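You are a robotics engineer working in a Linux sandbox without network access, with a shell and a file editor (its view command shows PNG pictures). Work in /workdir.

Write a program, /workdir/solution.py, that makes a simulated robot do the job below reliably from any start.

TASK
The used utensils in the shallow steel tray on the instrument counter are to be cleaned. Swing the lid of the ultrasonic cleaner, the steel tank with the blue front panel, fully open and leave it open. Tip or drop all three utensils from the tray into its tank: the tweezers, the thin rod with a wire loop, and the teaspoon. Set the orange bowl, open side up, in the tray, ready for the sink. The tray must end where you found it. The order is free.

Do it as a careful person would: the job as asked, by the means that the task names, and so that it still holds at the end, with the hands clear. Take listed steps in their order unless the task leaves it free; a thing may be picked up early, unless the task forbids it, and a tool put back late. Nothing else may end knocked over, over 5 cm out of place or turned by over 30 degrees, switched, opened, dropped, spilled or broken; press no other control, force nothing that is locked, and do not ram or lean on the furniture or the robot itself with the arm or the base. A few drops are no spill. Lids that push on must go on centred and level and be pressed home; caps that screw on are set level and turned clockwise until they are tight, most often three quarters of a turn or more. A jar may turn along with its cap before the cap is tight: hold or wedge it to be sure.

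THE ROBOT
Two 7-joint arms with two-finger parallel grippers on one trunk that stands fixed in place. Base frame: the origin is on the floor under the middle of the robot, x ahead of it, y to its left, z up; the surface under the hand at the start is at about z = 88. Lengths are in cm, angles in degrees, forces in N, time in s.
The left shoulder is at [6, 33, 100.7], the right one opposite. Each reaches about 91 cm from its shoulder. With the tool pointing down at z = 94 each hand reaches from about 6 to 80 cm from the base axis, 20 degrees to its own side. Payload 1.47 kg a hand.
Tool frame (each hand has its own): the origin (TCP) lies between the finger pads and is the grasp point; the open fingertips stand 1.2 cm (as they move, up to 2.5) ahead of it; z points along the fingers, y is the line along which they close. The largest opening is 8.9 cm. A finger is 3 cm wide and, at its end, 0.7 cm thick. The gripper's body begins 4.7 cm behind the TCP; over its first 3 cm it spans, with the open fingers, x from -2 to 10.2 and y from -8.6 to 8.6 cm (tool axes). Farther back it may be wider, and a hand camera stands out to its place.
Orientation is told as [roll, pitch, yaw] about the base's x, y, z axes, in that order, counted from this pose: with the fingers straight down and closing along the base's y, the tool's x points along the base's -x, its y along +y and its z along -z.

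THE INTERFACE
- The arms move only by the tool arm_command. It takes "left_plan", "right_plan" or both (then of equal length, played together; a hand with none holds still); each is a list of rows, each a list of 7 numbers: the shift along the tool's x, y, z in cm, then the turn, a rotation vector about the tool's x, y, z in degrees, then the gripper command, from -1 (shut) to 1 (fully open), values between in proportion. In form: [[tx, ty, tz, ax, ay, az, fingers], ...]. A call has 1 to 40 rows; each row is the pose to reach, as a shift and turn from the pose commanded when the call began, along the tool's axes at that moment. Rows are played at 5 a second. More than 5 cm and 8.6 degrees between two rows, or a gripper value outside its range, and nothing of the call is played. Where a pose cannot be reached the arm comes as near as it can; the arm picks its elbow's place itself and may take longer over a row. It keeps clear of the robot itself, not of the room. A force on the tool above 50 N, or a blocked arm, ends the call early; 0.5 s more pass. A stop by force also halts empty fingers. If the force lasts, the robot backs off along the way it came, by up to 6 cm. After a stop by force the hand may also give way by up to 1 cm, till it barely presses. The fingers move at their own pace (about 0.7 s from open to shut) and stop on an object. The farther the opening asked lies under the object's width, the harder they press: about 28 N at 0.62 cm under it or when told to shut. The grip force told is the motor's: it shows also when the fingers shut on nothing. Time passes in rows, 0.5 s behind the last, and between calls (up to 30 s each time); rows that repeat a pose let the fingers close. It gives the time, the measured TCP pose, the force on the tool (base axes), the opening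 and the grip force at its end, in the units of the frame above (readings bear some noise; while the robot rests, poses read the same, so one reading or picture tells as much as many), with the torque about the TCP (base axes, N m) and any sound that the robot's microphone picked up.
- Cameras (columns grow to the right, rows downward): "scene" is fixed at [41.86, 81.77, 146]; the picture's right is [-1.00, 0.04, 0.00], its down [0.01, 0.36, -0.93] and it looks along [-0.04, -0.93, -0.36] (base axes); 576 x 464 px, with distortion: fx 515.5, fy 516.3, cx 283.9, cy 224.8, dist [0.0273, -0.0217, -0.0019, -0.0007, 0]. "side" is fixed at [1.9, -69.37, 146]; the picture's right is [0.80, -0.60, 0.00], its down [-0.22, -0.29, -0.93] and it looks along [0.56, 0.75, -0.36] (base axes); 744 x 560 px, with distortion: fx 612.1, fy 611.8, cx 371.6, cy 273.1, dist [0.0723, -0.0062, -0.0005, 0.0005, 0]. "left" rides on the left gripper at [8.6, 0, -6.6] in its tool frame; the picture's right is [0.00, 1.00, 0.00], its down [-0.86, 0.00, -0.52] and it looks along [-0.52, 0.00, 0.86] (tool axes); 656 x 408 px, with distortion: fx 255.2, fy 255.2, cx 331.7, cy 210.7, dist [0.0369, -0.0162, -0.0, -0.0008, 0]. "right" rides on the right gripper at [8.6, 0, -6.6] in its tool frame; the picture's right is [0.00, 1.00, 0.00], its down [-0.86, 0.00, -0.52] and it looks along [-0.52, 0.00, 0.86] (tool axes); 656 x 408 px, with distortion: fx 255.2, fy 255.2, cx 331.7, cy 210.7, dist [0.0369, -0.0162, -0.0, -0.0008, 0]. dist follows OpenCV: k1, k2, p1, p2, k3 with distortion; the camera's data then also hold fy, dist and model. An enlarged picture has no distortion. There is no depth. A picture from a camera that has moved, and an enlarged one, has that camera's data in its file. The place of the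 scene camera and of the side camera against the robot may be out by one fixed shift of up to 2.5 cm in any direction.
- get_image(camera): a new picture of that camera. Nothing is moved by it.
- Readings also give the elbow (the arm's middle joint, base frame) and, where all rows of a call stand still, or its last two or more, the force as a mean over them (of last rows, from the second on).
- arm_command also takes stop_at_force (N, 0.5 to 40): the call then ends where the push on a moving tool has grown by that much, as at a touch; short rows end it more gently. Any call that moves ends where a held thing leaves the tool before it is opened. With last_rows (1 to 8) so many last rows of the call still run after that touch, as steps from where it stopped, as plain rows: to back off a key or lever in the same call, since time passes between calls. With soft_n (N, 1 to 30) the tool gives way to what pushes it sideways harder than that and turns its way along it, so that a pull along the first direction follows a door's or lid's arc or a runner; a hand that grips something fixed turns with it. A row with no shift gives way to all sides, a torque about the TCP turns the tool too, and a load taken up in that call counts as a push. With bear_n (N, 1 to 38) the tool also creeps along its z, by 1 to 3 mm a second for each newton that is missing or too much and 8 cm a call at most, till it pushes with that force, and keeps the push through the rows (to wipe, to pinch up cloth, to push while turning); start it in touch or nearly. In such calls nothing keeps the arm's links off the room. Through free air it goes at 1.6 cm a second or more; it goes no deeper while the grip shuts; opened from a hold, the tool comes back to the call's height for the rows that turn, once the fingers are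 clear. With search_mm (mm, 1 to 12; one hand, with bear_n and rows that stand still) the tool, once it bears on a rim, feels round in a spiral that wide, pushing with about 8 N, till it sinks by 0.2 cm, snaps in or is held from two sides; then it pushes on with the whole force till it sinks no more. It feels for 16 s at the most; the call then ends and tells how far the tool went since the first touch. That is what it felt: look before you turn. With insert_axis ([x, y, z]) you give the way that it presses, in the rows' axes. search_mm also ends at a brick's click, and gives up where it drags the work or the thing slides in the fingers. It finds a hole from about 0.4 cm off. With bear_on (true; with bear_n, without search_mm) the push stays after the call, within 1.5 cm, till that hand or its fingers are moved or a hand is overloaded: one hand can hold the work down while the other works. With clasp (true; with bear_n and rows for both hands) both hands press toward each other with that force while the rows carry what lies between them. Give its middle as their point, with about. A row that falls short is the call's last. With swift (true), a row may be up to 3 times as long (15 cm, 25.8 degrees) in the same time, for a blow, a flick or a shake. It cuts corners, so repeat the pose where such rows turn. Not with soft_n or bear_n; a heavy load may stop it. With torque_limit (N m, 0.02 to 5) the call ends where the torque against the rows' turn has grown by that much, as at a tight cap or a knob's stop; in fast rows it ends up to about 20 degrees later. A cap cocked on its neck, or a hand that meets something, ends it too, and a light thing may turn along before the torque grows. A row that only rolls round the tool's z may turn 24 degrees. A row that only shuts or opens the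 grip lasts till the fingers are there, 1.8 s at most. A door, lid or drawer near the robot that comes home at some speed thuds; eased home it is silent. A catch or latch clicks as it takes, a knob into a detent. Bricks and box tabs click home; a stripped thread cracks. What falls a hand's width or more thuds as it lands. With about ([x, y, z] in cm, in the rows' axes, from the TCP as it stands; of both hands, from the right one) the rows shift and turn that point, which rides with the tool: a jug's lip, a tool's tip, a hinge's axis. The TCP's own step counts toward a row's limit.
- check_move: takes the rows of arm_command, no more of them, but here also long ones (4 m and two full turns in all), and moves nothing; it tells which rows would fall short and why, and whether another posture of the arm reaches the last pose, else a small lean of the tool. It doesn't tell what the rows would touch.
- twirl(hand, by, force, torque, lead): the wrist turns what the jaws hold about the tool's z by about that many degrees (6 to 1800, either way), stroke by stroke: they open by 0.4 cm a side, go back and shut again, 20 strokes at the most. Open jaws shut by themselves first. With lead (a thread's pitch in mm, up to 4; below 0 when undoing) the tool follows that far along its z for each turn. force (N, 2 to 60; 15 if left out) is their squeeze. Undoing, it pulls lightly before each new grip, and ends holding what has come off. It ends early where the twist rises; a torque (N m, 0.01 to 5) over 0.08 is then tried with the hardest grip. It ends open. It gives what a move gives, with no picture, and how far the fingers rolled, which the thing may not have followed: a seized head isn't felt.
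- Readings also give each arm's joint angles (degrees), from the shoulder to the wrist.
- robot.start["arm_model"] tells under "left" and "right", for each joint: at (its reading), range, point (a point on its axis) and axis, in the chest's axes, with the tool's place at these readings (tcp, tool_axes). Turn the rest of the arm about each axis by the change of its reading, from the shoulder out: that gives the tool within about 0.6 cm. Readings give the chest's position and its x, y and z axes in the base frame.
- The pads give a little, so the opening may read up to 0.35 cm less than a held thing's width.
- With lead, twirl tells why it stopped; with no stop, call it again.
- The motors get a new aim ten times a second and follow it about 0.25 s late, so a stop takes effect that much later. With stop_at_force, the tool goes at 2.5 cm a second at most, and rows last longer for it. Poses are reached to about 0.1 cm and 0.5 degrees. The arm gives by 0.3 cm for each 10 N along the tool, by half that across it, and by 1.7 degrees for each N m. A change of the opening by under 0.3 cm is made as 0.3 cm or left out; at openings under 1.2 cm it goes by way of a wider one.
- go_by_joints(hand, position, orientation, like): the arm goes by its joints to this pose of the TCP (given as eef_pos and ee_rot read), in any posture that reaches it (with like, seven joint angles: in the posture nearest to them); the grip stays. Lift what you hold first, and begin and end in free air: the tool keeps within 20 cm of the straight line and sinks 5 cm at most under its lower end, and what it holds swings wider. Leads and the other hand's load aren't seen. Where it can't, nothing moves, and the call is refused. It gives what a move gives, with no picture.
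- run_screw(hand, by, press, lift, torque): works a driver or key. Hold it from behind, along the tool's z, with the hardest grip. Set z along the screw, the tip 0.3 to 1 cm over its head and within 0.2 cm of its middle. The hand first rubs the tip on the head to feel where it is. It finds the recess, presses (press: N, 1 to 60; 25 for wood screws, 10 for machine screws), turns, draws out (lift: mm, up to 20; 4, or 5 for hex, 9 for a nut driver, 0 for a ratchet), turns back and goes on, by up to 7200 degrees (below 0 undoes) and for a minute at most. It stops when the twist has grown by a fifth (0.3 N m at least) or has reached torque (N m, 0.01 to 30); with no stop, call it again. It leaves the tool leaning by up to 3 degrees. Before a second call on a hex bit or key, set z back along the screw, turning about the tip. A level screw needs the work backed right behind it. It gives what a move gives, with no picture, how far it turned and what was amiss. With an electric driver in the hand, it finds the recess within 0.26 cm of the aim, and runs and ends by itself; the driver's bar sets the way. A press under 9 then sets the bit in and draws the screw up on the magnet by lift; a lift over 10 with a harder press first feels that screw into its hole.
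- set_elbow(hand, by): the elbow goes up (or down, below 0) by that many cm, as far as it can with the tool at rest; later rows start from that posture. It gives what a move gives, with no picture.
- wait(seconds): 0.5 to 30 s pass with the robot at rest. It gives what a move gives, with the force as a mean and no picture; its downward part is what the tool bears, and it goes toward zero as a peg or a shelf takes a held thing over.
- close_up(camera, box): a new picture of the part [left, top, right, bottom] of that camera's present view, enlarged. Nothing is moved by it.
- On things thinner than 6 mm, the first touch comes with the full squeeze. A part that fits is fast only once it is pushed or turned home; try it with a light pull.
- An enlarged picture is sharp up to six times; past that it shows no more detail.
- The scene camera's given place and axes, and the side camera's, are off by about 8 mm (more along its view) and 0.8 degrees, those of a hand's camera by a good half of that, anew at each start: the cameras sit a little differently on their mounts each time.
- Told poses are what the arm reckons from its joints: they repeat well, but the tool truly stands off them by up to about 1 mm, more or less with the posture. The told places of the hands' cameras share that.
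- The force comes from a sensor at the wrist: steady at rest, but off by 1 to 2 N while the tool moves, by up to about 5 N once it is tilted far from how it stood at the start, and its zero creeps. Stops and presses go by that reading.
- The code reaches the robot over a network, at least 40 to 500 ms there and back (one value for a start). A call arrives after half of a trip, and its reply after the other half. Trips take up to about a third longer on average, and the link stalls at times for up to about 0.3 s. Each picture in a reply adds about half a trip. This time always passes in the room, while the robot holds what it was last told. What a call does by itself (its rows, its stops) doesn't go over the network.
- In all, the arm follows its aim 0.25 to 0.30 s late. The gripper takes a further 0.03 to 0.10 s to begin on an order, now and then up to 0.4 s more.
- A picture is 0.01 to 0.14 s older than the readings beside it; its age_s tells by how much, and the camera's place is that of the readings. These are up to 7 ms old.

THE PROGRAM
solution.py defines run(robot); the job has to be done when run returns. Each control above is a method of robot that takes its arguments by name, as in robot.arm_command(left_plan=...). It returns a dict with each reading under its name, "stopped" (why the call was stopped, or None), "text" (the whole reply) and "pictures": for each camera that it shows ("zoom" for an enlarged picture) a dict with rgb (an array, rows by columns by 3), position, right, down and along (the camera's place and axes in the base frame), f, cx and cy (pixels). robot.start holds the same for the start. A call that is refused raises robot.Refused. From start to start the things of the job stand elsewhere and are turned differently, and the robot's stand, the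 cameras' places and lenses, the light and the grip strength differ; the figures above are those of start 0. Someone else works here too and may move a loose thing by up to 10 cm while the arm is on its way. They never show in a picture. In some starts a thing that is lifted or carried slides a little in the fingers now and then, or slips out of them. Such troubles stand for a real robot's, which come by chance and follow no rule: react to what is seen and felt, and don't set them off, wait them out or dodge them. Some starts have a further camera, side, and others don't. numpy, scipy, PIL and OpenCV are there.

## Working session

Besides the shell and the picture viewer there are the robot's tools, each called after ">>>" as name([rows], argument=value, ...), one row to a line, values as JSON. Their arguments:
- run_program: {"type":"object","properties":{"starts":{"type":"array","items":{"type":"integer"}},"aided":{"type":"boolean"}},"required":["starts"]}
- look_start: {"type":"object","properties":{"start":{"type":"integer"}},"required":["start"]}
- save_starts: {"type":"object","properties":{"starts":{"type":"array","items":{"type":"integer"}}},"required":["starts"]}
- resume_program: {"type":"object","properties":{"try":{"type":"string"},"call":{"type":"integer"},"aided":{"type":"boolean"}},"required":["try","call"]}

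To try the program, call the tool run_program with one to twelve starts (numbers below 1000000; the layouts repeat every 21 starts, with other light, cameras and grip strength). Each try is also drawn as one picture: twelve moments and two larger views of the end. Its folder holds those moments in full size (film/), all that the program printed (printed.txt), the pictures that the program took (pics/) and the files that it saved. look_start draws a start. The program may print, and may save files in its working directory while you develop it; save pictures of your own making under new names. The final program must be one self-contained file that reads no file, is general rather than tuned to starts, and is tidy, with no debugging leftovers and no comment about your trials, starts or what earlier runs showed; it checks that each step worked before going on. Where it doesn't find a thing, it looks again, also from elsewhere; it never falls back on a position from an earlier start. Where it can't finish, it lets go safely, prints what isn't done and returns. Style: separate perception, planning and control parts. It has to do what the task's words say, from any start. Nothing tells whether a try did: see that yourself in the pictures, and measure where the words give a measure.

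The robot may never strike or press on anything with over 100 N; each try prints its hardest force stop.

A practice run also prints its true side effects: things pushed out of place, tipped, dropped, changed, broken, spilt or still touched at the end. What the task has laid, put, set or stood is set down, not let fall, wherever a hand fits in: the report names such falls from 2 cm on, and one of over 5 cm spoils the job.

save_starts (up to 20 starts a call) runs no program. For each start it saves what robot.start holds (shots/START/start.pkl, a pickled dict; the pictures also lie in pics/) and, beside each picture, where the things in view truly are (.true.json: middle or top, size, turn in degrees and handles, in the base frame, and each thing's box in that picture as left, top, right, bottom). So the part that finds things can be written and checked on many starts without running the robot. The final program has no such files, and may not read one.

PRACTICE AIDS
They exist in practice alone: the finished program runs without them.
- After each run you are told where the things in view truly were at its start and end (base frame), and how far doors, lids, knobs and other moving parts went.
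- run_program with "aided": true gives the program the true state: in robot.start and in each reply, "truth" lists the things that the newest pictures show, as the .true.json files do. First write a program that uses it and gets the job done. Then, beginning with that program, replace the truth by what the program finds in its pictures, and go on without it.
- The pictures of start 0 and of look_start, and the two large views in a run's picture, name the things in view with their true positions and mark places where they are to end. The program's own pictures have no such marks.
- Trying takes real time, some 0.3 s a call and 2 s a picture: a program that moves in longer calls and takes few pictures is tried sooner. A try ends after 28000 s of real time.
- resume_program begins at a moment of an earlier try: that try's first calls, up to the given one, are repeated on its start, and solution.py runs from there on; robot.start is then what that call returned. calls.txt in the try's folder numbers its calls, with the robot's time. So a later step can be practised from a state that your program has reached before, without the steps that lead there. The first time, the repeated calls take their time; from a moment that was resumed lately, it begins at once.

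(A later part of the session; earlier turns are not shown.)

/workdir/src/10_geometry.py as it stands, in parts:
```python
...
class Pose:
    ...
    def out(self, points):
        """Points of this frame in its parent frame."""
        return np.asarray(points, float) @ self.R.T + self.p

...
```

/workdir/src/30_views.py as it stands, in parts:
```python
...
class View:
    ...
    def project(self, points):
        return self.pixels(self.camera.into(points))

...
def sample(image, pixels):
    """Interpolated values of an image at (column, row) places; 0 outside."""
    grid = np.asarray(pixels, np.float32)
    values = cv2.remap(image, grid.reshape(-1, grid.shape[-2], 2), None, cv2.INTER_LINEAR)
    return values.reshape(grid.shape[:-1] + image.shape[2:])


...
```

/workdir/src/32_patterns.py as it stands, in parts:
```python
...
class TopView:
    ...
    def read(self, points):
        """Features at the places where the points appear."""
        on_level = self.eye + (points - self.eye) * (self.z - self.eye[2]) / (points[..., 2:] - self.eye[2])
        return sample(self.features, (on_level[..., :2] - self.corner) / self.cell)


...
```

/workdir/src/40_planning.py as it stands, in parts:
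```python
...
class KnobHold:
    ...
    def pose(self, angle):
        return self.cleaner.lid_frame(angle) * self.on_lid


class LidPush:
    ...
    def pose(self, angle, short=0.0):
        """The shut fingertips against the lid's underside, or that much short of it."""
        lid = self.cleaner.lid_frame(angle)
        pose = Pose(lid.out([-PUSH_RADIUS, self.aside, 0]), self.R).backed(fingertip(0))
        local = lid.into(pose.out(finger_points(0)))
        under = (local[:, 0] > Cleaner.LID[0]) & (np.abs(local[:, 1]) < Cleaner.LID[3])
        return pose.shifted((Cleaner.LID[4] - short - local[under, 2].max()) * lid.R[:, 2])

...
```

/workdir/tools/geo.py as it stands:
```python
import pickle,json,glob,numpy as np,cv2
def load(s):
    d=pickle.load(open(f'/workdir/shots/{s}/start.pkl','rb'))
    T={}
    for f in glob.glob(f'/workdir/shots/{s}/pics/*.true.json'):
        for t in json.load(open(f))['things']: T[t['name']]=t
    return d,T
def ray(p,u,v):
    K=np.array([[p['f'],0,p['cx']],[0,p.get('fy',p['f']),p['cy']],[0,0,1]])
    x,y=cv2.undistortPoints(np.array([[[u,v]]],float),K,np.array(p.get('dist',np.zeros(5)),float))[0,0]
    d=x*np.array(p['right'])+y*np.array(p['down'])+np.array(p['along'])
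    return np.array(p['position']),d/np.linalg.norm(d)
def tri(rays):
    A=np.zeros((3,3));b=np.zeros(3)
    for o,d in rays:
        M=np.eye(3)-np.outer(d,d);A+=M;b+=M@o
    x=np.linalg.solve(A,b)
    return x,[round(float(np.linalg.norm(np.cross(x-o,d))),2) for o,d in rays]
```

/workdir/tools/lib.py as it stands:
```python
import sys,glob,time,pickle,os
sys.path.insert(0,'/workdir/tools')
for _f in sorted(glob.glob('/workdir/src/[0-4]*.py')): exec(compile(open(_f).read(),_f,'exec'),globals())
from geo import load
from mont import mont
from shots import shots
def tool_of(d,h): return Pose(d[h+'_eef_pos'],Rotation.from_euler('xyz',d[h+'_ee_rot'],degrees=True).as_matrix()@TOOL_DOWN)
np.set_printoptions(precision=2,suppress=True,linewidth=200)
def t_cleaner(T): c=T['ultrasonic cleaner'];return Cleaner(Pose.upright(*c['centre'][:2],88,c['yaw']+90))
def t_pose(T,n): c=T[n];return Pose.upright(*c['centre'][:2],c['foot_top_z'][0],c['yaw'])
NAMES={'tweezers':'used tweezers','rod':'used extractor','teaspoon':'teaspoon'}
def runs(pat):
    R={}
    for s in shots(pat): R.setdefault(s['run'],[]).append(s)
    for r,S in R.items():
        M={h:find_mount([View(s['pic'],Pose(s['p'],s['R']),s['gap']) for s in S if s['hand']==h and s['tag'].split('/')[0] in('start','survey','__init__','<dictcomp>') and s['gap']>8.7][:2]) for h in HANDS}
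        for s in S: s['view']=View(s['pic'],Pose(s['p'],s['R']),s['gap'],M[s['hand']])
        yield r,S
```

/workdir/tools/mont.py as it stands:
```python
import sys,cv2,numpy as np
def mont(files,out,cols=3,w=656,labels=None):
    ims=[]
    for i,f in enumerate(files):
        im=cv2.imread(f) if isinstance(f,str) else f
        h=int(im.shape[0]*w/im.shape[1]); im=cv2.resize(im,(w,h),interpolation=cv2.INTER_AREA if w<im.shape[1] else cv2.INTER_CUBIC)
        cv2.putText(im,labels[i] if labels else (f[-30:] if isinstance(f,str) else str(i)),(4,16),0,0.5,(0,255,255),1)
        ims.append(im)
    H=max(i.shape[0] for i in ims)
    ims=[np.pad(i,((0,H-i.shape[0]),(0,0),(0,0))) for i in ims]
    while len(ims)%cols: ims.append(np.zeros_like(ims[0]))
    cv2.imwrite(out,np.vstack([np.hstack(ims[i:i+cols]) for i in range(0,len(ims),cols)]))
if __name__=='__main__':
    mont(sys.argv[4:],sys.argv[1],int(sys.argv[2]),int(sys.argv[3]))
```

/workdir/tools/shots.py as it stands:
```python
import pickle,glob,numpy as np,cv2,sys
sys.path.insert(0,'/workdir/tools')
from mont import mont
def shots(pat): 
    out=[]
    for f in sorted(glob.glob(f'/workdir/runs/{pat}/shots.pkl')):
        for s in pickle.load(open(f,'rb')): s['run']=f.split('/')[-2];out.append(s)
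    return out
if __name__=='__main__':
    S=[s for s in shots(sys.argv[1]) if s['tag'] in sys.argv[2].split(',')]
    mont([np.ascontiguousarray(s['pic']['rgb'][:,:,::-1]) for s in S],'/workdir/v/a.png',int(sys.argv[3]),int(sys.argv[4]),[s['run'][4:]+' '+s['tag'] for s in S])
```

View /workdir/v/a.png

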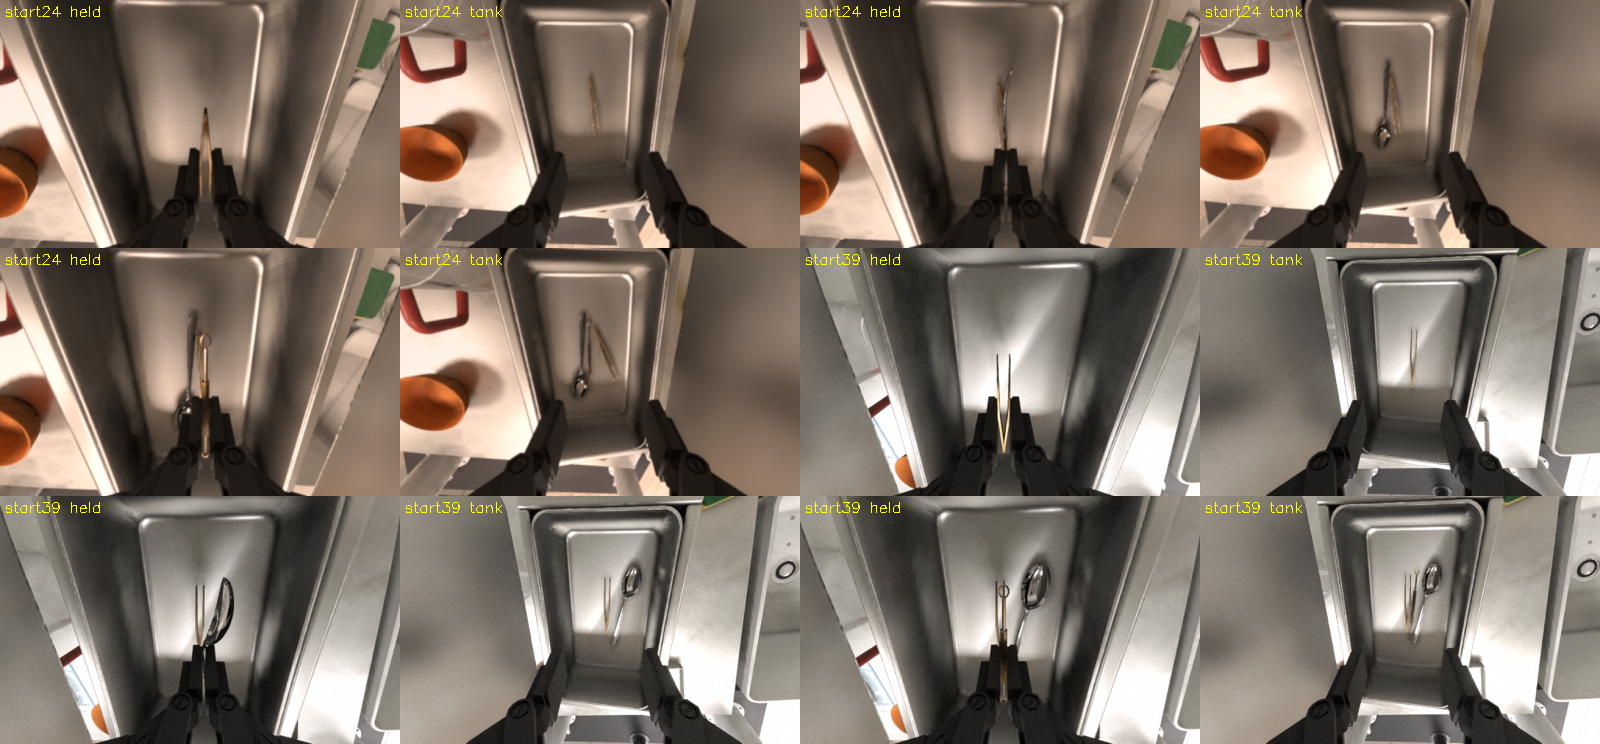

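```bash
cd /workdir; cat > /tmp/d.py <<'E'
exec(open('/workdir/tools/lib.py').read())
ims=[];lab=[]
for r,S in runs('01[04]*'):
    k=0
    for s in S:
        if (s['tag']=='tank' and k==0) or (s['tag'].startswith('lid_is') and r[-2:] in('42','45','47','49')):
            k+=1;c=t_cleaner(s['truth']);v=s['view']
            x,y=np.meshgrid(np.arange(-12,12,0.08),np.arange(-17,17,0.08))
            im=sample(v.rgb,v.project(c.pose.out(np.dstack([x,y,np.full_like(x,18)])))).clip(0,255).astype(np.uint8)[:,:,::-1].copy()
            for a in range(-10,11,1): cv2.line(im,(int((a+12)/.08),205),(int((a+12)/.08),220 if a%5==0 else 210),(0,0,255))
            for a in range(-15,16,1): cv2.line(im,(145,int((a+17)/.08)),(160 if a%5==0 else 150,int((a+17)/.08)),(0,0,255))
            ims.append(im);lab.append(r[9:])
mont(ims,'/workdir/v/a.png',6,300,lab)
E
python3 /tmp/d.py; grep -h tank_is runs/014*/log.txt
```

```text
SEE tank_is_open True [0.12 0.57]
SEE tank_is_open True [0.13 0.68]
SEE tank_is_open True [0.18 0.59]
SEE tank_is_open True [0.03 0.76]
SEE tank_is_open True [0.03 0.79]
SEE tank_is_open True [0.06 0.56]
SEE tank_is_open True [0.17 0.67]
SEE tank_is_open True [0.06 0.83]
```

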